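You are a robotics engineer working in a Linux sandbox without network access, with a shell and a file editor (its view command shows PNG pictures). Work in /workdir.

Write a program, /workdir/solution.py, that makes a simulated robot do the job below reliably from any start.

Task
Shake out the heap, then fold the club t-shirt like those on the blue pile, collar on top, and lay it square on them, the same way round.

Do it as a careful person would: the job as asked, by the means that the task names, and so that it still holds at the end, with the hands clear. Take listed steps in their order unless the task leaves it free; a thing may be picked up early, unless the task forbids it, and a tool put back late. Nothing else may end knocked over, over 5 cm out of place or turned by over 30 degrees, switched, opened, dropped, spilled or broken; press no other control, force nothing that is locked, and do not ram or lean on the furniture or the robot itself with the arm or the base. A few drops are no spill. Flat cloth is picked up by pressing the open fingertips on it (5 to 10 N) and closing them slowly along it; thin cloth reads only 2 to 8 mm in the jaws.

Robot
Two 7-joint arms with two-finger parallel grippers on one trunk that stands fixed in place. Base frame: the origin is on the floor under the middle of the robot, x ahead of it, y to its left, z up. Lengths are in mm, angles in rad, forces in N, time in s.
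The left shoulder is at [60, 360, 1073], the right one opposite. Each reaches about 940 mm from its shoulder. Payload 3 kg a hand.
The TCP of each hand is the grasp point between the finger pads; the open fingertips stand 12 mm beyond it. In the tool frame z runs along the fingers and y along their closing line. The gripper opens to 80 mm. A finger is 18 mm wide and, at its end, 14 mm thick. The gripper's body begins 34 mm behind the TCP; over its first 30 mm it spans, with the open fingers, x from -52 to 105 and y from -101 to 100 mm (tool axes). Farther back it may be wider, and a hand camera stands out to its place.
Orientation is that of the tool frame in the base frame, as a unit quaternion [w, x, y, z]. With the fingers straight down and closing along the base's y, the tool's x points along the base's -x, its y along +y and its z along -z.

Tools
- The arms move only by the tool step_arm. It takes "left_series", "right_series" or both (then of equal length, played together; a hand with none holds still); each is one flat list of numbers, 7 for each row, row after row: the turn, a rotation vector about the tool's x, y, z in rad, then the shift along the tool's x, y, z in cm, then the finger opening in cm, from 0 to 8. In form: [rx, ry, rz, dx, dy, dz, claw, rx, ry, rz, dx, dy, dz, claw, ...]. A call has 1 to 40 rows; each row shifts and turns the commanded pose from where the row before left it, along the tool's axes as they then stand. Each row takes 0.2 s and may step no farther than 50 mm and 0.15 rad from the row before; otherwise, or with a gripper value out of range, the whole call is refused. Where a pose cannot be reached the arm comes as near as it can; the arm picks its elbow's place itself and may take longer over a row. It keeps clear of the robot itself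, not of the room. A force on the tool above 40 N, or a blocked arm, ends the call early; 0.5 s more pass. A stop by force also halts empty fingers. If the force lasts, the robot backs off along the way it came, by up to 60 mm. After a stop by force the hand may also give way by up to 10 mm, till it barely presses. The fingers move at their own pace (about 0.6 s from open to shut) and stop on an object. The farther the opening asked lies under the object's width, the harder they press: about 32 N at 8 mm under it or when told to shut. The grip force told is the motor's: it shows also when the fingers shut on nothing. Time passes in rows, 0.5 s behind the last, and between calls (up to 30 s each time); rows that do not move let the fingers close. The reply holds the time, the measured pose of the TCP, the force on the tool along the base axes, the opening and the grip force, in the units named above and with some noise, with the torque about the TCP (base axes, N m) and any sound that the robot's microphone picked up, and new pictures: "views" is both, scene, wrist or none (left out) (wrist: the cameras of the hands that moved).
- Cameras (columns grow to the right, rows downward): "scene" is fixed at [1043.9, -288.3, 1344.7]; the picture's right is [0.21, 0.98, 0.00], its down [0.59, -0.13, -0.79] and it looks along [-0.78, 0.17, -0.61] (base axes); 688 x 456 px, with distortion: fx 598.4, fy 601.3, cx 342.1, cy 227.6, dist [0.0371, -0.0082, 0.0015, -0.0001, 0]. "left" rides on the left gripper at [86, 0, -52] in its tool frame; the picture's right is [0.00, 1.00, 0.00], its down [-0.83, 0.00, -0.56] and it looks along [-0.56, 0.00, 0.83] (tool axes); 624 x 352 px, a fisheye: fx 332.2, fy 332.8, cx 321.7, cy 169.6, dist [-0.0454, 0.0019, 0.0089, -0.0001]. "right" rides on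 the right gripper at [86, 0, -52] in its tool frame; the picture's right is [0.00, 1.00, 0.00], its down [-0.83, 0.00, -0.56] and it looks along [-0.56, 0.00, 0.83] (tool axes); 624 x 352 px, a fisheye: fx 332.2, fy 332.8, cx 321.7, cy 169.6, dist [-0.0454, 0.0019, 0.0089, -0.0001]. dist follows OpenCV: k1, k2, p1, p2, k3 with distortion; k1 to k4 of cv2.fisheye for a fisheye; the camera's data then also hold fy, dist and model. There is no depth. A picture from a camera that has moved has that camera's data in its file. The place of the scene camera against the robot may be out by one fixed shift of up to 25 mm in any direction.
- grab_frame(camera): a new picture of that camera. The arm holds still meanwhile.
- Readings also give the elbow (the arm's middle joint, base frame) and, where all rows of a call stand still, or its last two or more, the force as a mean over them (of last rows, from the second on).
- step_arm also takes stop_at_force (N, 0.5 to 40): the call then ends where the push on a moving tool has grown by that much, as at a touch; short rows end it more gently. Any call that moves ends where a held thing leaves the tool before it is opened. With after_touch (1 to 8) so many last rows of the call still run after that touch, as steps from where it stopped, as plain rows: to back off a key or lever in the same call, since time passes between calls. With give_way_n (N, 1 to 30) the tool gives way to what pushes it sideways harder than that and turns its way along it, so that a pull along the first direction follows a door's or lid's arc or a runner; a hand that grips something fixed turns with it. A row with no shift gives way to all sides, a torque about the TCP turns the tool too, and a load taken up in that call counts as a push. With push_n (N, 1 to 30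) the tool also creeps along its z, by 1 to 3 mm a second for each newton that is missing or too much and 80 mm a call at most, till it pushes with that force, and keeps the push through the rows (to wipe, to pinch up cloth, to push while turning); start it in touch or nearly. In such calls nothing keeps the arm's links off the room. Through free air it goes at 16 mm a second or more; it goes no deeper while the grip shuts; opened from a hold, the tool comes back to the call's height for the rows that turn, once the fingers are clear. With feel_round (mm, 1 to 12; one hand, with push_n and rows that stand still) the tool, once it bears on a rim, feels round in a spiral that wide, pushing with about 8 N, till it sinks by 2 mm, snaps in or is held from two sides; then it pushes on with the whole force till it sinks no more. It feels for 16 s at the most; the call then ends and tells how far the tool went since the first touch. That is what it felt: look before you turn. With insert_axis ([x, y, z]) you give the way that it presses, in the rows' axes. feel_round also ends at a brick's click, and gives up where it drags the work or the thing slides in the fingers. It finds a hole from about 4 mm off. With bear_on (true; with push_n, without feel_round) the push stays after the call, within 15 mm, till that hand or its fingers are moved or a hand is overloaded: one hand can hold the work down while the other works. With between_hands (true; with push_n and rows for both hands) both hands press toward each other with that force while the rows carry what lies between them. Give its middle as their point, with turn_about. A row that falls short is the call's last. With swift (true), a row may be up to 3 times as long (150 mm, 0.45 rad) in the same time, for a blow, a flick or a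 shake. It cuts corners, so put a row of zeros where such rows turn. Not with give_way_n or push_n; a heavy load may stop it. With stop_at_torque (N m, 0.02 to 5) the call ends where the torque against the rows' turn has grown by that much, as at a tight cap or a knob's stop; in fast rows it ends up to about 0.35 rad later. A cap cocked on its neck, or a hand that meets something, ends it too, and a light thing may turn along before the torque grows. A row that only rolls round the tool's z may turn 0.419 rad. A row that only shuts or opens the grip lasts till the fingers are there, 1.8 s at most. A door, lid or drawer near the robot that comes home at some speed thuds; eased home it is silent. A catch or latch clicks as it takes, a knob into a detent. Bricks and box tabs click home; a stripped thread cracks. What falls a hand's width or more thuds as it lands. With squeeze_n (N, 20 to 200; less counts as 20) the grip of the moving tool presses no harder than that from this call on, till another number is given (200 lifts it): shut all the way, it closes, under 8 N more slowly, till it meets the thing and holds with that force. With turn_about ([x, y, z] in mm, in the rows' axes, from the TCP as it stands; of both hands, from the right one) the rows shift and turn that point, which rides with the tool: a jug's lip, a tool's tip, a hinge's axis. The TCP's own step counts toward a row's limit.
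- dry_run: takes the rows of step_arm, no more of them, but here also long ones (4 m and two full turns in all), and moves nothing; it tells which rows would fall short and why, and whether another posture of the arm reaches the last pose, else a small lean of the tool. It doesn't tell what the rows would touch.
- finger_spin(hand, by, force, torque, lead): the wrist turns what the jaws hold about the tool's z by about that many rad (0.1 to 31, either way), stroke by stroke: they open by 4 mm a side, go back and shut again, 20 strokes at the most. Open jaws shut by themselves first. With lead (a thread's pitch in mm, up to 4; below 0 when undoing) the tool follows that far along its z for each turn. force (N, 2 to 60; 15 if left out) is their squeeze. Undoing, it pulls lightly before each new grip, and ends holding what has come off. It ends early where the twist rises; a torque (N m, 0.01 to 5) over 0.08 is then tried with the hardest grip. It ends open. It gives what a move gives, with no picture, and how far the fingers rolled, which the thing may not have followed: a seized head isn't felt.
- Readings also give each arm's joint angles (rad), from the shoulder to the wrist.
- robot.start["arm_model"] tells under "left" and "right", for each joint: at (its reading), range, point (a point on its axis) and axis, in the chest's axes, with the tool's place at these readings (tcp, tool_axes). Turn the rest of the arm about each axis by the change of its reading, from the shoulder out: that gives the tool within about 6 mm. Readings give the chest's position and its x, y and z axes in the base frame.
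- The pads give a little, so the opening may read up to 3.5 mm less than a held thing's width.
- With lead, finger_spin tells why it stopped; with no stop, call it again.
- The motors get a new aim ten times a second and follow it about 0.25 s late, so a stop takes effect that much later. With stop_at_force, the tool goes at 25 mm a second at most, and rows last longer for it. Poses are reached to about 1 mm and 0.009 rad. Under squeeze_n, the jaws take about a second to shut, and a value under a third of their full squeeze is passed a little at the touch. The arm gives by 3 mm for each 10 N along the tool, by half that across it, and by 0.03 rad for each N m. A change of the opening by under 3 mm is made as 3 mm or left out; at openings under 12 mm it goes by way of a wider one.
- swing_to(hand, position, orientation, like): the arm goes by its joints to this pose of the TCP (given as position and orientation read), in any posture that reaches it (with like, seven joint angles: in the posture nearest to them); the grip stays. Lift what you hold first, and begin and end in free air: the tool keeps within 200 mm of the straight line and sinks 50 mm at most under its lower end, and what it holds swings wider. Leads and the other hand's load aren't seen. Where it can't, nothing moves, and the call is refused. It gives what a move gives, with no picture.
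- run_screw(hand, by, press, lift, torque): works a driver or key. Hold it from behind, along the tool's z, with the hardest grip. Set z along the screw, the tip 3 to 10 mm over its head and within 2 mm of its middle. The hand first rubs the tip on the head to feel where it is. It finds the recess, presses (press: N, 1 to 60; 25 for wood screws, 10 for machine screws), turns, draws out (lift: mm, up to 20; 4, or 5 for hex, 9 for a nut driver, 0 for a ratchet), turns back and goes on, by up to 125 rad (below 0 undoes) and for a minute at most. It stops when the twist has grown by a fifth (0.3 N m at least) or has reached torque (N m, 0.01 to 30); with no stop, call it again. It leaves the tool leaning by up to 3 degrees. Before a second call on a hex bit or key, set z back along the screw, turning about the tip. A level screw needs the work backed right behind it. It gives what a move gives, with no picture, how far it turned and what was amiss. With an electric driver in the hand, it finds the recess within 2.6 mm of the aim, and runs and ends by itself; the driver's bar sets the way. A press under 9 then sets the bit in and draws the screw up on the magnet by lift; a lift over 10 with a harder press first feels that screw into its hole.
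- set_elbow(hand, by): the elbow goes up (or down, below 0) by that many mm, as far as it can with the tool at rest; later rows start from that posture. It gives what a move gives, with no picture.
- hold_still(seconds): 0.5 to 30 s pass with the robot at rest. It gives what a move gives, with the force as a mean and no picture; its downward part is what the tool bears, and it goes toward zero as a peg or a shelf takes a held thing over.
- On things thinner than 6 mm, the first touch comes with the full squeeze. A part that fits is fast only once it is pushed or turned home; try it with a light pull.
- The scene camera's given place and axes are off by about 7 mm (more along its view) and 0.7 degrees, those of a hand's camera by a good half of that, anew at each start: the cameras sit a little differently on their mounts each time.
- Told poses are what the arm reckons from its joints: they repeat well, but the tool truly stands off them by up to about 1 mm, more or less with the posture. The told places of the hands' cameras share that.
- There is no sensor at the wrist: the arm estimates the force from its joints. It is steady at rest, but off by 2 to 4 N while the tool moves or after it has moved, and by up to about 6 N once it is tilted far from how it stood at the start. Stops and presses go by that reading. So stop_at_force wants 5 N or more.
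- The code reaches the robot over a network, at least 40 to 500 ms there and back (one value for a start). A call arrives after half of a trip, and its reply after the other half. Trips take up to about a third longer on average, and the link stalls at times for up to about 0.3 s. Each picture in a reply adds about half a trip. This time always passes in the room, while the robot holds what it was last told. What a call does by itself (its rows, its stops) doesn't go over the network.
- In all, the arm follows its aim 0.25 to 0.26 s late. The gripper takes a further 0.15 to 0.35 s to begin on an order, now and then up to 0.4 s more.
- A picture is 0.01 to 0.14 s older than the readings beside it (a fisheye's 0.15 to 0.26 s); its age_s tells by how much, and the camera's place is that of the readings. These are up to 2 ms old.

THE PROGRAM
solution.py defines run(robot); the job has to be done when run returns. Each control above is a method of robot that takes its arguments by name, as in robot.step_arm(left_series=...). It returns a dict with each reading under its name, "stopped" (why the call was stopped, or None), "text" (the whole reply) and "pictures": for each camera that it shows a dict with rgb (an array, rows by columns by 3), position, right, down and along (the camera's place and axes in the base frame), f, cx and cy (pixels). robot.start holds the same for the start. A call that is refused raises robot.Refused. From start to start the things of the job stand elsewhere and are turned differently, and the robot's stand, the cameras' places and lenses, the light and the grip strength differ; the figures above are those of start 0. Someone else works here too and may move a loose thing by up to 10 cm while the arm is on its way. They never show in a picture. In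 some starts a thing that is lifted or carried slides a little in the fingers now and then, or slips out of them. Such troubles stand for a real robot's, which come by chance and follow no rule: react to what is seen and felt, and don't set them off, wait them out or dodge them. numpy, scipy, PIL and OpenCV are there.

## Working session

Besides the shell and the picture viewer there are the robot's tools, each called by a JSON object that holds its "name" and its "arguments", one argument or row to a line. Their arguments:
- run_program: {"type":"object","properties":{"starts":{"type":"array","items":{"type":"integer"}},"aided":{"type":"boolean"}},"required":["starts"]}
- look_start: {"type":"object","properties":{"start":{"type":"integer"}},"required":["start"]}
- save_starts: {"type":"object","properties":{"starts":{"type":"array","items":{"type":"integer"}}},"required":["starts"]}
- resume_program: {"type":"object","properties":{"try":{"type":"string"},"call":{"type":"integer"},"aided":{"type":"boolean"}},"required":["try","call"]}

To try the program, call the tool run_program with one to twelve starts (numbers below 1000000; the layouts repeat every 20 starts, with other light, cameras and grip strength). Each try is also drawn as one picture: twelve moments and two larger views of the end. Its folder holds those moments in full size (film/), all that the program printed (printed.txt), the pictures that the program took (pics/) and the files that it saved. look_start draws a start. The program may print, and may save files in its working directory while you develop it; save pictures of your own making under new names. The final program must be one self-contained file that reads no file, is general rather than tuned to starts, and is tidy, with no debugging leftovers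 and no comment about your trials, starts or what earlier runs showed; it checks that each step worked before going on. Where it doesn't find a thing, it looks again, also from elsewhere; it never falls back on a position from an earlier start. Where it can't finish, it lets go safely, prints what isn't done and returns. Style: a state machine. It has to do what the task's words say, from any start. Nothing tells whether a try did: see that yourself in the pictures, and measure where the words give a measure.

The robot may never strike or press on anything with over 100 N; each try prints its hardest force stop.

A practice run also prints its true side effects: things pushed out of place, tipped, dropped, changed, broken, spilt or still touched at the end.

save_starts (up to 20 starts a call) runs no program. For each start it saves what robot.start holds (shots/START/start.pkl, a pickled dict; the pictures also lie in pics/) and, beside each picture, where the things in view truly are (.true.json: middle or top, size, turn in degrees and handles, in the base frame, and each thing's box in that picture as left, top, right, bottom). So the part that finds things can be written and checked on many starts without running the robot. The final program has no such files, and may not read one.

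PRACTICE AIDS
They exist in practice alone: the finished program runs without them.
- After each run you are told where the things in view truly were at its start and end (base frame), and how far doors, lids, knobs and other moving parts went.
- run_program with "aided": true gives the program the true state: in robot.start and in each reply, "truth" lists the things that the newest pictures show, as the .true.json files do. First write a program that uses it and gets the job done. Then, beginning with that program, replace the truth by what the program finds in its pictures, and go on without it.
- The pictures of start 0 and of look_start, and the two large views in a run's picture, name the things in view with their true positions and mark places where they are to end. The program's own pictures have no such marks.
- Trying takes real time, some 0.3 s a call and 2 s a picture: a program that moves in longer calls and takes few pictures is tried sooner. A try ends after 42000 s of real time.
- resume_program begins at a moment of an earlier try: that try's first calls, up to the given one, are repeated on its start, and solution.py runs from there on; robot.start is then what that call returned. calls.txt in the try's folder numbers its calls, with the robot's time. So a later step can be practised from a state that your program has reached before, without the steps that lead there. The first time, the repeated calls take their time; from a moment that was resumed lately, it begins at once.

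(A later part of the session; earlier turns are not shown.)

```bash
cd /workdir && sed -n 520,960p core.py
```

```text
                    lambda p: np.r_[weights * self.distance(to_table(p, OPEN.edge)), 0.3 * (p - start)],
                    start, loss='soft_l1', f_scale=3., max_nfev=10).x
            left_out = area(self.mask & ~paint(to_table(pose, OPEN.edge + 10 * OPEN.outward)))
            score = self.follows(pose, 9) @ self.trust(pose[2]) - left_out / 360
            if self.face_up:
                score += np.interp(norm(to_local(pose, self.emblem) - EMBLEM), (30, 90), (33, 0))
            fits.append((score, pose))
        return max(fits, key=lambda fit: fit[0])[1]

    def centred(self, pose):
        """The pose turned a little about the hem, so that its middle line runs between the neck's tips."""
        tips = [self.outermost(turned(pose[2], (1, 0.2 * side)), to_table(pose, NECK * (1, side))) for side in (1, -1)]
        return pose + (0, 0, np.clip(heading(to_local(pose, np.mean(tips, 0))), -1.5, 1.5))

    def misfit(self, pose, points):
        """How far the edge is from points of the outline. Past the table's edge, cloth must hang."""
        places = to_table(pose, points)
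        distance = self.distance(places)
        return np.where(places[:, 0] > TABLE_NEAR + 15, np.abs(distance), distance).max(initial=0)

    def inside(self, p):
        """A place to pinch the edge at p, and the way into the cloth."""
        inward = unit(self.points[norm(self.points - p) < 45].mean(0) - p)
        return np.maximum(p + 20 * inward, (TABLE_NEAR + 22, -np.inf)), inward

    def outermost(self, direction, near=None):
        around = self.points
        if near is not None:
            distance = norm(around - near)
            around = around[distance < distance.min() + 50]
        depth = around @ unit(direction)
        return around[depth > depth.max() - 3].mean(0)

    def sharpest_corner(self, angles):
        corners = [self.inside(self.outermost(towards(angle))) for angle in angles]
        return min(corners, key=lambda corner: (norm(self.points - corner[0]) < 55).sum())

    def part(self, pose, name, side):
        """Where to pinch a hem corner, a sleeve or a shoulder, and by how much that is in doubt."""
        point, outward = {'hem': (HEM, (-1, 1)), 'sleeve': (SLEEVE, (0.5, 1)), 'shoulder': (SEAM, None)}[name]
        point = point * (1, side)
        expected = to_table(pose, point)
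        if outward:
            found = self.outermost(turned(pose[2], V(*outward) * (1, side)), expected)
        else:
            rim = self.points[self.distance(self.points) > -3]
            found = rim[np.argmin(norm(rim - expected))]
        clear = self.follows(pose, 16)[norm(OPEN.edge - point) < 50].mean()
        return self.inside(found)[0], 0.7 * norm(found - expected) + 25 * (1 - clear)

    def holds(self, pose):
        """All holds that the hands can take, with their cost on the way to a shirt that lies face up,
        hem to the right. Only hanging from the hem undoes a fold across the shirt."""
        parts = {(name, side): self.part(pose, name, side) for name, *_ in PARTNERS for side in (1, -1)}
        folded_across = self.misfit(pose, NAPE[None]) > 48
        for (name, same, span, depth, costs), side, hand in product(PARTNERS, (1, -1), HANDS):
            (corner, doubt), (partner, more) = parts['hem', side], parts[name, side * same]
            places = {hand: corner, OTHER[hand]: partner}
            for away, cost in zip((True, False), costs if can_take(places) else ()):
                ends_face_down = self.face_up ^ (side * same == SIDE[hand]) ^ (not away)
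                cost += doubt + more + abs(swing_of(places)) / 10
                if same == 1:
                    cost += 70 * folded_across + (85 if hand == 'left' else 35 * ends_face_down)
                yield Hold(cost, name, away, hand, span, depth, places)

    def end(self, pose, way, v):
        """How far along the shirt its edge lies at v, towards the hem (way -1) or the collar (1)."""
        local = to_local(pose, self.points)
        along = way * local[np.abs(local[:, 1] - v) < 8, 0]
        if not len(along):
            raise Lost('the shirt is not where it should be')
        return way * along.max()

    def side(self, pose, way, u):
        """How far from the shirt's middle line its edge lies at u, to the left (way 1) or the right (-1)."""
        return self.end(pose + (0, 0, 90), way, -u)

    def side_line(self, pose, way, start=45):
        """The straight line along a folded side: its v at the hem and at the shoulder, and the most
        that the edge departs from it."""
        along = np.linspace(start, 410, 20)
        edge = [self.side(pose, way, u) for u in along]
        line = np.polyfit(along, edge, 1)
        return np.polyval(line, (0, CREST)), np.abs(np.polyval(line, along) - edge).max()

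    def off_strip(self, pose):
        """How far the shirt sticks out of the folded strip's outline, and how far it falls short of it."""
        beyond = edge_distance(paint(to_table(pose, STRIP.polygon)))(self.points).max()
        return beyond, self.distance(to_table(pose, STRIP.edge)).max()

    def first_fold(self, pose, widen=(0, 0)):
        """Where to pinch the hem and the shoulder: just outside the line of the far side's fold."""
        pose, (hem, top) = self.centred(pose), -V(HEM_FOLD + 1, FOLD + 11) - widen
        return {'right': to_table(pose, (self.end(pose, -1, hem) + 14, hem)),
                'left': to_table(pose, (self.end(pose, 1, top) - 20, top))}

    def lies_open(self, pose):
        """Whether the shirt lies face up, hem to the right, with its hem, collar and far side flat.
        The near sleeve may lie on the emblem."""
        if not self.face_up:
            return False
        parts = (np.linspace((45, -HEM[1]), (235, -HEM[1]), 8), np.linspace((0, 40 - HEM[1]), (0, 80), 8),
                 COLLAR, np.array([SEAM, (418, 180)]) * (1, -1))
        errors = [self.misfit(pose, part) for part in parts]
        errors += [*(to_local(pose, self.emblem) - EMBLEM + (0, 18)), wrap(pose[2] - 90)]
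        return within(errors, (22, 28, 20, 22, 35, 45, 40)) and can_take(self.first_fold(pose))


def swing_of(places):
    """How far the hands at places must turn to stand across the robot's front."""
    return wrap(90 - heading(places['left'] - places['right']))


def peg_yaws(places, line, swing):
    """The yaws for pinching {hand: place} as pegs would along a line, so that the hands can then
    turn by swing. A hand that has to lean far closes across its lean instead."""
    return {h: heading(radial(h, p)) if stretch(h, p) > 780 else
            wrap(heading(line), easy_yaw(h, p) + 5 - swing / 2, 180) for h, p in places.items()}


def can_take(places):
    return (all(stretch(h, places[h]) < PINCH_REACH for h in HANDS) and abs(swing_of(places)) < 115
            and norm(places['left'] - places['right']) > 190)


def passes_over(hand, places):
    """Whether this hand's arm, stretched to its place, would lie over the other hand."""
    back, aside = turned(-heading(radial(hand, places[hand])), places[hand] - places[OTHER[hand]])
    return stretch(hand, places[hand]) > 700 and back > 0 and abs(aside) < 130


# ---------------------------------------------------------------- sliding the pile

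PUSHES = (90, -90, 0)       # ways of a push in the board's frame: to its left, its right, ahead


def slid(pose, way, length, swing):
    """The board's pose after a push along an arc that turns it by swing."""
    chord = length * np.sinc(swing / 360)
    course = np.radians(pose[2] + way + swing / 2)
    return np.array([pose[0] + chord * np.cos(course), pose[1] + chord * np.sin(course), pose[2] + swing])


def off_centre(length, swing):
    """How far beside the edge's middle the fingers push, to turn the board by swing."""
    return -np.clip(16000 * np.radians(swing) / (length + 1e-9), -65, 65)


def next_push(pose, errors, least_y):
    """The first of at most two pushes that best cut down the board's errors, or None. The function
    errors(x, y, heading) gives each of them in units of what is good enough."""
    way, length, bend = (a.ravel() for a in np.meshgrid(PUSHES, np.arange(0, 451, 18.), np.linspace(-1, 1, 9)))
    swing = np.degrees(length * bend / 230)
    effort = 0.5 * (length > 0) + length / 600 + np.abs(swing) / 100

    def miss(poses):
        return sum(np.maximum(e - 0.4, 0) ** 2 + 0.3 * e for e in errors(*poses))

    if max(errors(*pose)) < 1:
        return None
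    first = slid(pose, way, length, swing)
    second = slid(first[:, :, None], way, length, swing)
    allowed = (length > 0) & (first[0] > 530) & (first[0] < 720) & (first[1] > least_y) & (first[1] < 430)
    cost = np.where(allowed, effort + 0.02 * np.sqrt(miss(first)) + (effort + miss(second)).min(1), np.inf)
    k = np.argmin(cost)
    return (way[k], length[k], swing[k]) if cost[k] < miss(pose) + 0.3 else None


def off_pose(goal, slack):
    return lambda *pose: [np.abs(pose[k] - goal[k]) / slack[k] for k in range(3)]


def off_placing(least_y):
    """Errors of a board whose pile is to lie left of least_y, and yet in the right hand's reach."""
    def errors(x, y, angle):
        cos, sin = np.cos(np.radians(angle)), np.sin(np.radians(angle))
        reach = np.hypot(x + 80 * cos + 95 * sin - SHOULDER['right'][0], y + 80 * sin - 95 * cos - SHOULDER['right'][1])
        edge = y - (FOLDED_SIZE[1] * cos + FOLDED_SIZE[0] * np.abs(sin)) / 2
        return np.maximum(reach - 805, 0) / 45, np.maximum(least_y + 16 - edge, 0) / 16, np.abs(angle) / 30

    return errors


# ---------------------------------------------------------------- the job

class Job:
    """Each state is a method that does one step, checks it and returns the next state."""

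    def __init__(self, robot):
        self.arms = Arms(robot)
        self.camera_error = dict.fromkeys(HANDS, V(0, 0, 0))
        self.home = self.board = None
        self.shirt = self.shirt_pose = None
        self.holder = self.tip = None
        self.misses = self.hangs = 0
        self.way = 1
        self.taken = []
        self.widen = V(0, 0)
        self.placed = False

    # ---- looking

    def look(self, targets, yaw=0):
        """Pictures of places on the table, one for each of the hands in targets."""
        a, R = self.arms, tool(yaw, -11)
        a.gap.update({h: 80. for h in targets})
        goals = {h: V(x - 165, y, TABLE + 540) - R @ CAMERA for h, (x, y) in targets.items()}
        for _ in range(3):
            a.travel(goals, dict.fromkeys(targets, yaw), dict.fromkeys(targets, R))
            a.wait(targets, 1)
            ran, pictures = a.play(views='wrist'), a.reply.get('pictures')
            if all([a.unwind(h, goals[h], R) for h in targets]) and ran:
                return [{**pictures[h], 'position': pictures[h]['position'] - self.camera_error[h]} for h in targets]
        raise Stuck('the hands cannot be raised')

    def rest(self, hand):
        self.arms.to(hand, (400, 40 + 410 * SIDE[hand], 1120), 0)

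    def see_pile(self):
        """Finds the board and the pile on it, looking from several places if need be. With the
        shirt on it, the pile hides the board's far edge."""
        guess = V(640, 150) if self.board is None else self.board[:2]
        face = rectangle(V(*BOARD_SIZE) - 8) + self.placed * np.outer((1, 0, 0, 1), (16, 0))
        for shift in ((0, 0), (0, 0), (0, 150), (0, -120), (80, 0), (0, 300)):
            target = np.clip(guess + shift, (580, 0), (800, 520))
            cameras = self.look({'left': target, 'right': (600, min(target[1] - 300, -190))})[:1]
            view = PlanView(cameras, BOARD_TOP)
            board = fit_outline(face, view.covered, range(-90, 90, 10))
            edges = to_table(board, along_edges(face))
            if np.mean(np.abs(edge_distance(view.covered)(edges)) < (14 if self.placed else 9)) < 0.55:
                continue
            guess = board[:2]
            if norm(guess - target) > 110:
                continue
            emblem = view.emblem(board)
            if self.board is not None:
                board[2] = wrap(board[2], self.board[2], 180)
            elif emblem is not None and emblem[0] > 0:
                board[2] = wrap(board[2] + 180)
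            self.board = board
            return cameras
        raise Stuck('the pile was not found')

    def see_shirt(self, targets=None, z=TABLE + 5):
        """Finds the shirt on the table, looking from several places if need be."""
        targets = targets or {'left': (630, 30), 'right': (630, -230)}
        for shift in ((0, 0), (70, -130), (-60, 130)):
            places = {h: V(*p) + shift * V(1, shift[1] * SIDE[h] > 0) for h, p in targets.items()}
            view = PlanView(self.look(places), z, self.board)
            mask = largest(view.blue)
            if area(mask) > 6000:
                self.shirt = Shirt(mask, view, self.way)
                return self.shirt
        raise Stuck('the shirt was not found')

    # ---- sliding the pile

    def push(self, way, length, swing):
        """Pushes the board by its edge with the open fingers, as far along the arc as they reach.
        They come in low and slowly where the lamp is near. Tells whether nothing was in the way."""
        a, depth = self.arms, BOARD_SIZE[0 if way == 0 else 1] / 2
        over, shares = PILE_TOP + (65 if self.placed else 34), np.linspace(0, 1, int(length / 33) + 2)

        def fingers(nearer, share, back, z=BOARD_TOP + (2.5 if self.placed else 4)):
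            pose = slid(self.board, way, length * share, swing * share) + (0, 0, way)
            yaw, pitch = (pose[2] - 2 * way, -38 if self.placed else -22) if way else (pose[2], 23)
            aside = np.clip(off_centre(length, swing) + nearer * way / 90, -85, 85)
            return at(to_table(pose, (-depth - 5 - back, aside)), z), yaw, tool(yaw, pitch)

        def reached(hand, nearer):
            return shares[np.cumprod([overreach(hand, *fingers(nearer, s, 9)[::2]) < 0 for s in shares]) > 0]

        x, y, _ = fingers(0, 0, 22)[0]
        near_lamp = y > LAMP_ZONE[1]
        options = [(h, nearer + near_lamp * max(x - LAMP_ZONE[0], 0)) for nearer in (0, 20, 40, 60, 80)
                   for h in (('right',) if way == 0 and y < 280 else ('left',) if way == -90 else HANDS)]
        hand, nearer = max(options, key=lambda option: 33 * len(reached(*option)) - option[1])
        shares = reached(hand, nearer)
        if len(shares) < 2:
            return False
        self.rest(OTHER[hand])
        free = True
        if near_lamp:
            for z in (TABLE + 200, over):
                a.to(hand, *fingers(nearer, 0, -70, z))
            if a.play():
                a.to(hand, *fingers(nearer, 0, 22, over))
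                free = a.play(stop_at_force=15)
        else:
            a.to(hand, *fingers(nearer, 0, 22, TABLE + 170))
        if free:
            for point in ((0, 22), *((share, 9) for share in shares), (shares[-1], 25), (shares[-1], 25, over)):
                a.to(hand, *fingers(nearer, *point))
            free = a.play()
        if free:
            self.board = slid(self.board, way, length * shares[-1], swing * shares[-1])
        a.shift([hand], (0, 0, max(over - a.pos(hand)[2], 0)))
        a.shift([hand], (-50, -50 * (a.pos(hand)[1] > LAMP_ZONE[1]), 40))
        return free

    def slide_pile(self, errors, least_y):
        """Pushes the board until its errors are small, keeping its middle left of least_y."""
        blocked = 0
        for _ in range(6):
            push = next_push(self.board, errors, least_y)
            if push is None or blocked > 1:
                break
            blocked += not self.push(*push)
            self.see_pile()
        return errors(*self.board)

    # ---- handling cloth

    def carry(self, hands, **options):
        """Plays the rows and makes sure that the cloth is still held."""
        ran = self.arms.play(**options)
        if not all(self.arms.holds(h) for h in hands):
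            raise Lost('the cloth is not in the fingers')
        if not ran and 'stop_at_force' not in options:
            raise Lost('a hand was stopped')
        return ran

    def pinch(self, places, yaws, floor=TABLE, opening=44.):
        """Presses the open fingertips on the cloth, shuts them and lifts a little."""
        a = self.arms
        holding = {h: a.pos(h) for h in HANDS if a.holds(h) and h not in places}
        tools = postures({**holding, **{h: at(p, floor + 12) for h, p in places.items()}}, {**a.yaw, **yaws})
        above = {h: at(p, floor + 60 + np.abs(tools[h][2]) @ (9, opening / 2 + 7, 12)) for h, p in places.items()}
        a.gap.update(dict.fromkeys(places, opening))
        if holding:
            a.move({**holding, **above}, yaws, tools)
        else:
            a.travel(above, yaws, tools)
        a.shift(places, (0, 0, -48))
        a.shift(places, (0, 0, -12), rows=2)
        a.grip(places, 0.)
        a.shift(places, (0, 0, 22))
        if not a.play():
            if any(a.pos(h)[2] > above[h][2] - 35 for h in places):
                raise Lost('a hand did not get to the cloth')
            a.grip(places, 0.)
            a.shift(places, (0, 0, 22))
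        self.carry([*holding, *places])

    def pinch_along(self, places, line, swing=0.):
        self.pinch(places, peg_yaws(places, line, swing))

    def pinch_layers(self, places, yaws, opening, thickness):
        """Pinches with both hands, anew and wider while a hold is too thin to have all layers in it."""
        a = self.arms
        for wider in (0, 8, 16):
            if wider:
                a.shift(HANDS, (0, 0, -19))
                a.grip(HANDS, opening)
                a.shift(HANDS, (0, 0, 50))
            self.pinch(places, yaws, opening=opening + wider)
            if min(map(a.thickness, HANDS)) > thickness:
                break

    def pinch_pair(self, places):
        """Pinches with both hands. A hand that is in the other arm's way goes first and steps aside."""
        line, swing = places['left'] - places['right'], swing_of(places)
        for far, near in OTHER.items():
            if passes_over(far, places):
                self.rest(far)
                self.pinch_along({near: places[near]}, line, swing)
                length = 0.93 * norm(line)
                aside = SIDE[far] * np.degrees(np.arcsin(min(170 / length, 0.7)))
                self.arms.to(near, at(places[far] - length * turned(aside, radial(far, places[far])), TABLE + 80))
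                places = {far: places[far]}
                break
        self.pinch_along(places, line, swing)

    def shake(self, hands):
        a = self.arms
        a.wait(hands)
        for h in hands:
            p, R = a.pose[h]
            for swing in (-1, -1.3, -0.3, 0.6, 0, -1, -1.3, -0.6, 0):
                a.row(h, p + V(70 * swing, 0, -25 * abs(swing)), R)
        self.carry(hands, swift=True)

    def let_go(self, hands):
        self.arms.grip(hands, 40.)
        self.arms.shift(hands, (0, 0, 90))

    def put_down(self, goals, way, pitch=20., stroke=22.):
        """Brings the held edge down to goals with the fingers pointing a little along way, lets
        go and strokes the edge flat that way."""
        a, tilt, self.way = self.arms, tipped(np.eye(3), way, pitch), way[0]
        a.move(goals, tools=postures(goals, a.yaw, tilt), step=28)
        self.carry(HANDS)
        a.grip(HANDS, 32.)
        for rise in (6, 90):
            goals = {h: p + at(stroke * way, rise) for h, p in goals.items()}
            a.move(goals, tools=postures(goals, a.yaw, tilt), step=12 if rise < 10 else 49)
            stroke = 5

    def swing_pair(self, middle, course, span, step=49.):
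        """Carries both hands to either side of middle, the left one towards course, turning
        them with the cloth as far as the wrists allow. They rise mostly after they have turned."""
        a = self.arms
        line, yaws = a.span(), dict(a.yaw)
        start, swing = a.pos('right') + line / 2, wrap(course - heading(line))
        for share in np.linspace(0, 1, 2 + int(abs(swing) / 30))[1:]:
            half = at(towards(heading(line) + share * swing), 0) * (norm(line) + share * (span - norm(line))) / 2
            goals = {h: start + V(share, share, share ** 2) * (middle - start) + SIDE[h] * half for h in HANDS}
            limits = {h: easy_yaw(h, goals[h]) + V(-130, 145) for h in HANDS}
            a.move(goals, {h: np.clip(yaws[h] + share * swing, *limits[h]) for h in HANDS}, step=step)

    def hang(self, x, y, span, depth):
        """Lifts the shirt across the robot's front, draws it out to span or until it is taut, and shakes it."""
        a = self.arms
        pinched = norm(a.span())
        self.swing_pair(V(x, y, TABLE + depth + 55), 90, max(pinched - 10, 215))
        self.carry(HANDS)
        a.tuck('right', 0.5)
        more = max(span, pinched + 10) - norm(a.span())
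        a.move({h: a.pos(h) + (0, SIDE[h] * more / 2, 0) for h in HANDS}, step=3.5)
        if not self.carry(HANDS, stop_at_force=5):
            a.move({h: a.pos(h) - (0, SIDE[h] * 6, 0) for h in HANDS})
        self.shake(HANDS)

    def lay_away(self, depth, lagging=None):
        """Lowers the hanging shirt in front of the table and draws it up over the edge, away from
        the robot, which smooths it. The lagging hand stops a little short of the other."""
        a = self.arms
        y, lag = {h: a.pos(h)[1] for h in HANDS}, {h: 45 * (h == lagging) for h in HANDS}
        reach = {h: SHOULDER[h][0] + np.sqrt(LAY_REACH ** 2 - (y[h] - SHOULDER[h][1]) ** 2) for h in HANDS}
        end = min(TABLE_NEAR + 20 + depth, *(reach[h] + lag[h] for h in HANDS))
        for height in (depth + 40, depth - 100):
            a.move({h: (350, y[h], TABLE + height) for h in HANDS})
        a.move({h: (end - lag[h] - 65, y[h], TABLE + 75) for h in HANDS}, step=42)
        self.put_down({h: V(end - lag[h], y[h], TABLE + 24) for h in HANDS}, V(1, 0))

    def lay_back(self, depth):
        """Trails the hanging shirt onto the table from far out, towards the robot."""
        a = self.arms
        for x, height in ((895, depth + 5), (535, 75)):
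            a.move({h: (x, a.pos(h)[1], TABLE + height) for h in HANDS}, step=40)
        self.put_down({h: V(470, a.pos(h)[1], TABLE + 24) for h in HANDS}, V(-1, 0))
```

```bash
cd /workdir && sed -n 960,1296p core.py
```

```text
        self.put_down({h: V(470, a.pos(h)[1], TABLE + 24) for h in HANDS}, V(-1, 0))

    def fold_over(self, ends, height):
        """Carries the held edge over in an arch and puts it down at {hand: place}."""
        a = self.arms
        ways = {h: ends[h] - a.pos(h)[:2] for h in HANDS}
        for left, rise in ((0.86, 0.15), (0.56, 0.39), (0.44, 0.39), (0.14, 0.15)):
            a.move({h: at(ends[h] - left * ways[h], TABLE + 22 + rise * norm(ways[h])) for h in HANDS}, step=32)
        self.put_down({h: at(ends[h], TABLE + height) for h in HANDS}, unit(sum(ways.values())), 0)

    # ---- states

    def calibrate(self):
        """Finds how far each hand's camera is off, from how the table seems to shift as the camera
        turns on the spot. Turning back must undo the shift, or something has moved."""
        targets = {'left': (640, 150), 'right': (630, -210)}
        for _ in range(3):
            views = zip(*(self.look(targets, yaw) for yaw in (60, -60, 60)))
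            shifts = {h: [plan_shift(view, aside, targets[h]) for view in (before, after)]
                      for h, (before, aside, after) in zip(targets, views)}
            steady = [h for h in HANDS if norm(np.subtract(*shifts[h])) < 4]
            if len(steady) == 2:
                break
        self.camera_error.update({h: at(turned(90, np.mean(shifts[h], 0)) / np.sqrt(3), 0) for h in steady})
        return self.find_pile

    def find_pile(self):
        self.see_pile()
        self.home = self.board.copy()
        return self.clear_table

    def clear_table(self):
        if self.slide_pile(off_pose(BOARD_ASIDE, (45, 28, 15)), self.home[1])[1] > 2:
            raise Stuck('the pile could not be slid aside')
        return self.spread if self.shirt else self.shake_out

    def shake_out(self):
        """The right hand takes the heap by its top, shakes it and trails it out."""
        a, points = self.arms, self.see_shirt().points
        middle = points[np.argmin(norm(points - points.mean(0)))]
        height = 13 if self.shirt.share > 0.3 else (92, 50, 13)[min(self.misses, 2)]
        a.gap['right'] = 50.
        a.move({'left': (400, 370, 1120), 'right': at(middle, TABLE + height + 75)})
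        a.shift(['right'], (0, 0, -75), step=30)
        a.grip(['right'], 0.)
        a.shift(['right'], (0, 0, 40))
        a.play()
        if not a.holds('right'):
            self.misses += 1
            return self.shake_out
        a.shift(['right'], (0, 0, 100))
        a.to('right', (630, 60, TABLE + 500))
        self.carry(['right'])
        self.shake(['right'])
        a.to('right', (610, 160, TABLE + 400), step=35)
        a.to('right', (610, -230, TABLE + 75), step=42)
        a.to('right', (610, -310, TABLE + 35), step=35)
        self.let_go(['right'])
        self.holder, self.tip = 'left', self.see_shirt().sharpest_corner(range(60, 121, 15))
        return self.take_tip

    def begin_again(self):
        """Chooses a corner to hang the shirt from."""
        self.tip = self.shirt.sharpest_corner(range(110, 251, 20))
        self.holder = min(HANDS, key=lambda h: stretch(h, self.tip[0]))
        return self.take_tip

    def take_tip(self):
        """One hand takes the shirt by a corner."""
        hand, (place, inward) = self.holder, self.tip
        if stretch(hand, place) > PINCH_REACH:
            return self.shake_out
        self.rest(OTHER[hand])
        self.pinch_along({hand: place}, inward)
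        self.arms.shift([hand], (0, 0, 100))
        return self.trail_out

    def trail_out(self):
        """The hand hangs the shirt from that corner, shakes it and trails it out to its own side."""
        a, hand = self.arms, self.holder

        def go(x, aside, height, **options):
            a.to(hand, (x, aside * SIDE[hand] + LAY_Y, TABLE + height), **options)

        go(630, 0, 630, yaw=-60 if hand == 'left' else 10)
        self.carry([hand])
        a.tuck(hand, 0.35)
        self.shake([hand])
        go(520, -160, 560, step=40)
        go(745, 215, 150, yaw=-75 if hand == 'left' else -15, step=42)
        go(800, 310, 90, step=35)
        self.carry([hand])
        return self.stretch_ends

    def stretch_ends(self):
        """The free hand takes the corner that hung lowest. If the two are the shirt's far ends,
        it is stretched between them and laid down; else it is hung from the new corner."""
        a, holder, free = self.arms, self.holder, OTHER[self.holder]
        shirt = self.see_shirt({free: (630, 70 * SIDE[free] + LAY_Y)})
        end = shirt.inside(shirt.outermost(V(-0.45, SIDE[free])))
        self.hangs += 1
        long = norm(end[0] - a.pos(holder)[:2]) > 475 - 30 * self.hangs
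        if not long or a.thickness(holder) > ONE_CORNER + self.hangs - 1 or stretch(free, end[0]) > PINCH_REACH:
            a.shift([holder], (0, -SIDE[holder] * 25, -55))
            self.let_go([holder])
            self.holder, self.tip = free, end
            return self.take_tip
        self.pinch_along({free: end[0]}, end[1])
        self.hang(480, LAY_Y, 550, 335)
        self.lay_away(335)
        self.hangs, self.taken = 0, []
        return self.spread

    def spread(self):
        """Shakes and lays out the shirt by its best pair of corners, until it lies open and face up.
        The first time it is drawn over the table's edge, if it can be. Once it lies fairly open, it
        is no longer laid with its hem to the left."""
        shirt = self.see_shirt()
        self.shirt_pose = pose = shirt.locate()
        fairly_open = shirt.share > 0.7
        if shirt.lies_open(pose):
            return self.fold_first_side

        def cost(hold):
            return (hold.cost + 10 * self.taken[-4:].count(hold.part) + 40 * (not self.taken and not hold.away)
                    + 100 * (fairly_open and hold.part != 'hem' and hold.hem_hand == 'left'))

        hold = min(shirt.holds(pose), key=cost, default=None)
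        if not hold or hold.cost > 190 + 40 * fairly_open or shirt.share < (0.58 if len(self.taken) > 6 else 0.38):
            return self.begin_again
        self.taken.append(hold.part)
        self.pinch_pair(hold.places)
        if hold.away:
            self.hang(480, -55, hold.span, hold.depth)
            self.lay_away(hold.depth, hold.hem_hand if hold.part == 'sleeve' else None)
        else:
            self.hang(680, LAY_Y, hold.span, hold.depth)
            self.lay_back(hold.depth)
        return self.spread

    def fold_first_side(self):
        """Lifts the shirt on the line of a side fold, so that the side falls onto its back, and
        lays it face down."""
        a = self.arms
        self.pinch_pair(self.shirt.first_fold(self.shirt_pose, self.widen))
        self.swing_pair(V(740, STRIP_Y, TABLE + 420), 90, norm(a.span()) + 4)
        self.lay_back(350)
        return self.fold_other_side

    def fold_other_side(self):
        """Checks the first fold, then folds the far side over by its hem corner and its sleeve, making
        up for half of the first fold's error. Both are put down short by what pinch and bend take."""
        shirt = self.see_shirt()
        self.shirt_pose = pose = shirt.centred(shirt.locate())
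        edge, crooked = shirt.side_line(pose, 1)
        parts = (np.linspace((25, -HEM[1]), (235, -HEM[1]), 8), np.linspace((0, 25 - HEM[1]), (0, 70), 8),
                 COLLAR, np.array([SEAM, (395, 215)]) * (1, -1))
        errors = [crooked, *(edge - (HEM_FOLD, FOLD)), *(shirt.misfit(pose, part) for part in parts)]
        sleeve = np.linspace(shirt.part(pose, 'sleeve', -1)[0], to_table(pose, (388, -195)), 12)
        places = {'right': shirt.part(pose, 'hem', -1)[0],
                  'left': next((p for p in sleeve if stretch('left', p) < 815), sleeve[-1])}
        if within(errors[:3], (14, 45, 45)):
            self.widen = np.clip(self.widen - 0.7 * V(*errors[1:3]), -20, 20)
        if not within(errors, (14, 22, 25, 20, 28, 22, 26)) or shirt.face_up or not can_take(places):
            return self.spread
        ends = {}
        for h, short in (('right', 50), ('left', 70)):
            u, v = to_local(pose, places[h])
            fold = np.interp(u, (0, CREST), (edge - 3 * V(HEM_FOLD, FOLD)) / 2)
            ends[h] = to_table(pose, (u, 2 * fold - v - short))
        self.pinch_along(places, towards(pose[2]))
        self.fold_over(ends, 32)
        return self.turn_over

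    def turn_over(self):
        """Checks the folded strip, lifts it by its shoulders and lays it face up, away from the robot."""
        a, shirt = self.arms, self.see_shirt(z=TABLE + 7)
        pose = fit_outline(STRIP.polygon, shirt.mask, self.shirt_pose[2] + V(-8, 0, 8))
        if not within(shirt.off_strip(pose), (24, 34)):
            return self.spread
        across = {h: shirt.side(pose, -SIDE[h], 415) + SIDE[h] * 21 for h in HANDS}
        along = min(shirt.end(pose, 1, v) for v in across.values()) - 15
        places = {h: to_table(pose, (along, across[h])) for h in HANDS}
        self.pinch_layers(places, peg_yaws(places, towards(pose[2] - 90), 180 - pose[2]), 48., SHOULDER_LAYERS)
        span = norm(a.span()) + 2
        a.shift(HANDS, at(-60 * towards(pose[2]), 120), step=35)
        for middle, course in ((to_table(pose, (320, 0)), heading(a.span())), ((520, -85), 90)):
            self.swing_pair(at(middle, TABLE + 500), course, span, step=38)
            self.carry(HANDS)
            a.tuck('right', 0.35)
        self.lay_away(450)
        return self.bring_pile

    def bring_pile(self):
        """Checks the turned strip, then slides the board to where both hands reach over the pile."""
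        shirt = self.see_shirt(z=TABLE + 8)
        if not shirt.face_up:
            return self.spread
        pose = fit_outline(STRIP.polygon, shirt.mask, range(-24, 25, 8))
        ahead, aside = to_local(pose, shirt.emblem) - EMBLEM
        self.shirt_pose = pose = V(*to_table(pose, (ahead, 0)), pose[2])
        collar = to_local(pose, shirt.points)[:, 0].max() - NECK[0]
        (left, right), crooked = zip(*(shirt.side_line(pose, way, 100) for way in (1, -1)))
        if not within((*crooked, *(left - right - (192, 198)), aside, collar + 10), (14, 14, 30, 24, 22, 17)):
            return self.spread
        self.see_pile()
        least_y = shirt.points[:, 1].max() + 100
        self.slide_pile(off_placing(least_y), least_y + FOLDED_SIZE[1] / 2)
        return self.take_strip

    def take_strip(self):
        """Pinches both edges of the strip at its middle."""
        pose = self.shirt_pose
        places = {h: to_table(pose, (WAIST, self.shirt.side(pose, SIDE[h], WAIST) - SIDE[h] * 19)) for h in HANDS}
        self.pinch_layers(places, {h: pose[2] - SIDE[h] * 90 for h in HANDS}, 62., WAIST_LAYERS)
        return self.lay_on_pile

    def lay_on_pile(self):
        """Lifts the strip, so that it hangs in two halves, and trails it onto the pile from the far
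        edge to the near one, which brings the collar on top. Over the pile the right hand leans, and
        the cloth hangs a little to the left."""
        a, pose = self.arms, self.shirt_pose
        pile, span = V(*to_table(self.board, (0, -9)), self.board[2]), norm(a.span()) + 3

        def over(u, height):
            return {h: at(to_table(pile, (u, SIDE[h] * span / 2)), PILE_TOP + height) for h in HANDS}

        a.shift(HANDS, at(130 * towards(pose[2]), 200), step=30)
        self.swing_pair(at(to_table(pose, (WAIST + 150, 0)), PILE_TOP + 290), heading(a.span()), span, step=35)
        self.carry(HANDS)
        self.swing_pair(at(to_table(pile, (130, 0)), PILE_TOP + 290), pile[2] + 90, span, step=35)
        self.placed = True
        self.carry(HANDS)
        for u, height in ((130, 238), (-33, 75)):
            a.move(over(u, height), step=25)
        self.put_down(over(-81, 28), -towards(pile[2]))
        return self.check_result

    def check_result(self):
        """Checks that the shirt lies on the pile with its emblem in place and square, and nothing sticking out."""
        cameras = self.look({'left': self.board[:2], 'right': (600, -190)})
        if area(largest(PlanView(cameras, TABLE + 5, self.board).blue)) > 20000:
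            self.placed, self.shirt = False, None
            return self.clear_table
        pile = GRID[largest(PlanView(cameras[:1], PILE_TOP + 12).blue)]
        emblem = PlanView(cameras[:1], PILE_TOP + 28).emblem(self.board)
        if not len(pile) or emblem is None:
            return self.take_back
        sticks_out = np.abs(to_local(self.board, pile)).max(0) - V(*FOLDED_SIZE) / 2
        if not within((*np.maximum(sticks_out, 0), *(emblem - (-32, 0, 0))), (21, 21, 22, 22, 12)):
            return self.take_back
        return self.return_pile

    def take_back(self):
        """The right hand moves the shirt from the pile to the table, to be folded anew."""
        a = self.arms
        self.rest('left')
        for spot in ((-55, -35), (10, -70), (-85, 30)):
            place = to_table(self.board, spot)
            try:
                self.pinch({'right': place}, {'right': heading(radial('right', place))}, PILE_TOP + 5)
            except Lost:
                self.let_go(['right'])
                continue
            a.to('right', at(place - 50, PILE_TOP + 460))
            a.to('right', (620, -40, TABLE + 500))
            a.to('right', (610, -310, TABLE + 50), step=40)
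            self.carry(['right'])
            self.let_go(['right'])
            break
        self.placed, self.shirt = False, None
        self.see_pile()
        return self.clear_table

    def return_pile(self):
        if not within(self.slide_pile(off_pose(self.home, (22, 22, 12)), self.home[1] - 60), (1.6, 1.6, 2)):
            print('Not done: the pile is not back in its place')
        return None

    def free_hands(self):
        """Takes an empty hand out of the way of one that holds cloth. Returns the hands that hold."""
        a = self.arms
        held = [h for h in HANDS if a.holds(h)]
        if len(held) == 1:
            self.let_go([OTHER[held[0]]])
            self.rest(OTHER[held[0]])
            a.play()
        return held

    def lay_down(self, held):
        """Lays down what the hands still hold, well on the table, and lets go."""
        a = self.arms
        if held:
            x, y, z = middle = np.mean([a.pos(h) for h in held], 0)
            offsets = {h: a.pos(h) - middle for h in held}
            path = [(max(x, 490), y, z)]
            if self.placed:
                path, z, self.placed = [(x - 40, y - 20, PILE_TOP + 460)], PILE_TOP + 460, False
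            if z > TABLE + 120:
                path += [(630, LAY_Y, z), (530, LAY_Y, TABLE + 60)]
            for goal in path:
                a.move({h: goal + offsets[h] for h in held}, step=35)
            a.play()
        self.let_go(HANDS)
        a.play()

    def recover(self):
        """Goes on with a shirt that hangs from one of two hands, or else begins again from how it lies."""
        a = self.arms
        both_shut, held = not any(a.gap.values()), self.free_hands()
        if both_shut and len(held) == 1 and a.pos(held[0])[2] > TABLE + 120 and self.board[1] > BOARD_ASIDE[1] - 56:
            self.holder = held[0]
            return self.trail_out
        self.lay_down(held)
        return self.check_result if self.placed else self.clear_table

    def give_up(self):
        self.lay_down(self.free_hands())
        return self.return_pile if self.home is not None else None

    def run(self, state=None):
        state, stuck = state or self.calibrate, False
        while state:
            try:
                if self.arms.reply['t'] > TIME_LIMIT and not stuck and state != self.return_pile:
                    raise Stuck('the shirt could not be folded in time')
                state = state()
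            except Lost as trouble:
                print('Trying again:', trouble)
                state = self.recover
            except Stuck as trouble:
                print('Not done:', trouble)
                state, stuck = None if stuck else self.give_up, True


def run(robot):
    Job(robot).run()
```

```bash
cd /workdir && diff lab/core_v13.py lab/core_v14.py
```

```text
15c15
< from scipy.ndimage import map_coordinates
---
> from scipy.ndimage import binary_fill_holes, label, map_coordinates
30c30
< ALL_LAYERS = 5.2                        # a thinner pinch on the strip has missed the folded-in side
---
> SHOULDER_LAYERS, WAIST_LAYERS = 2.8, 5.2    # a thinner pinch on the strip has missed the folded-in side
39,40c39,40
< STRIP_Y = -160.                         # where it is folded
< FOLD = 105.                             # from the shirt's middle line to a side fold
---
> STRIP_Y = -135.                         # where it is folded
> FOLD = 108.                             # from the shirt's middle line to a side fold
357a358,369
> def plan_shift(first, second, middle):
>     """By how much the things around middle seem to be shifted in the second of two pictures."""
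>     def plan(camera, margin):
>         x, y = np.mgrid[-110 - margin:111 + margin, -80 - margin:81 + margin]
>         pixels = project(camera, at(middle, TABLE + 45) + np.dstack([x, y, 0 * x]))
>         return cv2.remap(cv2.GaussianBlur(camera['rgb'], (0, 0), 0.7), *pixels, cv2.INTER_LINEAR)
> 
>     scores = cv2.matchTemplate(plan(second, 45), plan(first, 0), cv2.TM_CCOEFF_NORMED)
>     _, score, _, (column, row) = cv2.minMaxLoc(scores)
>     return V(row, column) - 45 if score > 0.9 else V(np.nan, np.nan)
> 
> 
400,402c412,413
<     mask = morph(morph(mask, cv2.MORPH_CLOSE, 3), cv2.MORPH_OPEN, 3).astype(np.uint8)
<     contours = cv2.findContours(mask, cv2.RETR_EXTERNAL, cv2.CHAIN_APPROX_NONE)[0]
<     return cv2.drawContours(np.zeros_like(mask), sorted(contours, key=cv2.contourArea)[-1:], -1, 1, -1) > 0
---
>     parts = label(morph(binary_fill_holes(morph(mask, cv2.MORPH_CLOSE, 3)), cv2.MORPH_OPEN, 3))[0]
>     return parts == 1 + np.bincount(parts.ravel(), minlength=2)[1:].argmax()
586c597
<     def side_line(self, pose, way):
---
>     def side_line(self, pose, way, start=45):
589c600
<         along = np.linspace(45, 410, 15)
---
>         along = np.linspace(start, 410, 20)
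594c605
<     def off_strip(self, pose, up_to):
---
>     def off_strip(self, pose):
597c608
<         return beyond, self.distance(to_table(pose, STRIP.edge[STRIP.edge[:, 0] < up_to])).max()
---
>         return beyond, self.distance(to_table(pose, STRIP.edge)).max()
599c610
<     def first_fold(self, pose):
---
>     def first_fold(self, pose, widen=(0, 0)):
601c612
<         pose, hem, top = self.centred(pose), -HEM_FOLD - 2, -FOLD - 7
---
>         pose, (hem, top) = self.centred(pose), -V(HEM_FOLD + 1, FOLD + 11) - widen
606c617,618
<         """Whether the shirt lies face up, hem to the right, with its hem, collar and far side flat."""
---
>         """Whether the shirt lies face up, hem to the right, with its hem, collar and far side flat.
>         The near sleeve may lie on the emblem."""
612,613c624,625
<         errors += [norm(to_local(pose, self.emblem) - EMBLEM), wrap(pose[2] - 90)]
<         return within(errors, (22, 28, 20, 22, 45, 40)) and can_take(self.first_fold(pose))
---
>         errors += [*(to_local(pose, self.emblem) - EMBLEM + (0, 18)), wrap(pose[2] - 90)]
>         return within(errors, (22, 28, 20, 22, 35, 45, 40)) and can_take(self.first_fold(pose))
620a633,639
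> def peg_yaws(places, line, swing):
>     """The yaws for pinching {hand: place} as pegs would along a line, so that the hands can then
>     turn by swing. A hand that has to lean far closes across its lean instead."""
>     return {h: heading(radial(h, p)) if stretch(h, p) > 780 else
>             wrap(heading(line), easy_yaw(h, p) + 5 - swing / 2, 180) for h, p in places.items()}
> 
> 
690a710
>         self.camera_error = dict.fromkeys(HANDS, V(0, 0, 0))
696a717
>         self.widen = V(0, 0)
701c722
<     def look(self, targets):
---
>     def look(self, targets, yaw=0):
703c724
<         a, R = self.arms, tool(0, -11)
---
>         a, R = self.arms, tool(yaw, -11)
707c728
<             a.travel(goals, dict.fromkeys(targets, 0), dict.fromkeys(targets, R))
---
>             a.travel(goals, dict.fromkeys(targets, yaw), dict.fromkeys(targets, R))
711c732
<                 return [pictures[h] for h in targets]
---
>                 return [{**pictures[h], 'position': pictures[h]['position'] - self.camera_error[h]} for h in targets]
844,848c865,877
<         """Pinches {hand: place} as pegs would along a line, so that the hands can then turn by
<         swing. A hand that has to lean far closes across its lean instead."""
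<         yaws = {h: heading(radial(h, p)) if stretch(h, p) > 780 else
<                 wrap(heading(line), easy_yaw(h, p) + 5 - swing / 2, 180) for h, p in places.items()}
<         self.pinch(places, yaws)
---
>         self.pinch(places, peg_yaws(places, line, swing))
> 
>     def pinch_layers(self, places, yaws, opening, thickness):
>         """Pinches with both hands, anew and wider while a hold is too thin to have all layers in it."""
>         a = self.arms
>         for wider in (0, 8, 16):
>             if wider:
>                 a.shift(HANDS, (0, 0, -19))
>                 a.grip(HANDS, opening)
>                 a.shift(HANDS, (0, 0, 50))
>             self.pinch(places, yaws, opening=opening + wider)
>             if min(map(a.thickness, HANDS)) > thickness:
>                 break
942a972,985
>     def calibrate(self):
>         """Finds how far each hand's camera is off, from how the table seems to shift as the camera
>         turns on the spot. Turning back must undo the shift, or something has moved."""
>         targets = {'left': (640, 150), 'right': (630, -210)}
>         for _ in range(3):
>             views = zip(*(self.look(targets, yaw) for yaw in (60, -60, 60)))
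>             shifts = {h: [plan_shift(view, aside, targets[h]) for view in (before, after)]
>                       for h, (before, aside, after) in zip(targets, views)}
>             steady = [h for h in HANDS if norm(np.subtract(*shifts[h])) < 4]
>             if len(steady) == 2:
>                 break
>         self.camera_error.update({h: at(turned(90, np.mean(shifts[h], 0)) / np.sqrt(3), 0) for h in steady})
>         return self.find_pile
> 
1032c1075,1076
<         The first time it is drawn over the table's edge, if it can be."""
---
>         The first time it is drawn over the table's edge, if it can be. Once it lies fairly open, it
>         is no longer laid with its hem to the left."""
1034a1079
>         fairly_open = shirt.share > 0.7
1039c1084,1085
<             return hold.cost + 10 * self.taken[-4:].count(hold.part) + 40 * (not self.taken and not hold.away)
---
>             return (hold.cost + 10 * self.taken[-4:].count(hold.part) + 40 * (not self.taken and not hold.away)
>                     + 100 * (fairly_open and hold.part != 'hem' and hold.hem_hand == 'left'))
1042c1088
<         if not hold or hold.cost > 190 or shirt.share < (0.58 if len(self.taken) > 6 else 0.38):
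---
>         if not hold or hold.cost > 190 + 40 * fairly_open or shirt.share < (0.58 if len(self.taken) > 6 else 0.38):
1058c1104
<         self.pinch_pair(self.shirt.first_fold(self.shirt_pose))
---
>         self.pinch_pair(self.shirt.first_fold(self.shirt_pose, self.widen))
1074,1075c1120,1123
<                   'left': next((p for p in sleeve if stretch('left', p) < 810), sleeve[-1])}
<         if not within(errors, (14, 22, 27, 20, 28, 22, 26)) or shirt.face_up or not can_take(places):
---
>                   'left': next((p for p in sleeve if stretch('left', p) < 815), sleeve[-1])}
>         if within(errors[:3], (14, 45, 45)):
>             self.widen = np.clip(self.widen - 0.7 * V(*errors[1:3]), -20, 20)
>         if not within(errors, (14, 22, 25, 20, 28, 22, 26)) or shirt.face_up or not can_take(places):
1090c1138
<         if not within(shirt.off_strip(pose, np.inf), (24, 34)):
---
>         if not within(shirt.off_strip(pose), (24, 34)):
1094c1142,1143
<         self.pinch_along({h: to_table(pose, (along, across[h])) for h in HANDS}, towards(pose[2] - 90), 180 - pose[2])
---
>         places = {h: to_table(pose, (along, across[h])) for h in HANDS}
>         self.pinch_layers(places, peg_yaws(places, towards(pose[2] - 90), 180 - pose[2]), 48., SHOULDER_LAYERS)
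1112c1161,1163
<         if not within((*shirt.off_strip(pose, 390), aside), (24, 24, 20)):
---
>         collar = to_local(pose, shirt.points)[:, 0].max() - NECK[0]
>         (left, right), crooked = zip(*(shirt.side_line(pose, way, 100) for way in (1, -1)))
>         if not within((*crooked, *(left - right - (192, 198)), aside, collar + 10), (14, 14, 30, 24, 22, 17)):
1120,1121c1171,1172
<         """Pinches both edges of the strip at its middle, anew if a folded-in side is not caught."""
<         a, pose, opening = self.arms, self.shirt_pose, 62.
---
>         """Pinches both edges of the strip at its middle."""
>         pose = self.shirt_pose
1123,1130c1174
<         for again in range(3):
<             if again:
<                 a.shift(HANDS, (0, 0, -19))
<                 a.grip(HANDS, opening)
<                 a.shift(HANDS, (0, 0, 50))
<             self.pinch(places, {h: pose[2] - SIDE[h] * 90 for h in HANDS}, opening=opening)
<             if min(map(a.thickness, HANDS)) > ALL_LAYERS:
<                 break
---
>         self.pinch_layers(places, {h: pose[2] - SIDE[h] * 90 for h in HANDS}, 62., WAIST_LAYERS)
1237c1281
<         state, stuck = state or self.find_pile, False
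---
>         state, stuck = state or self.calibrate, False
```

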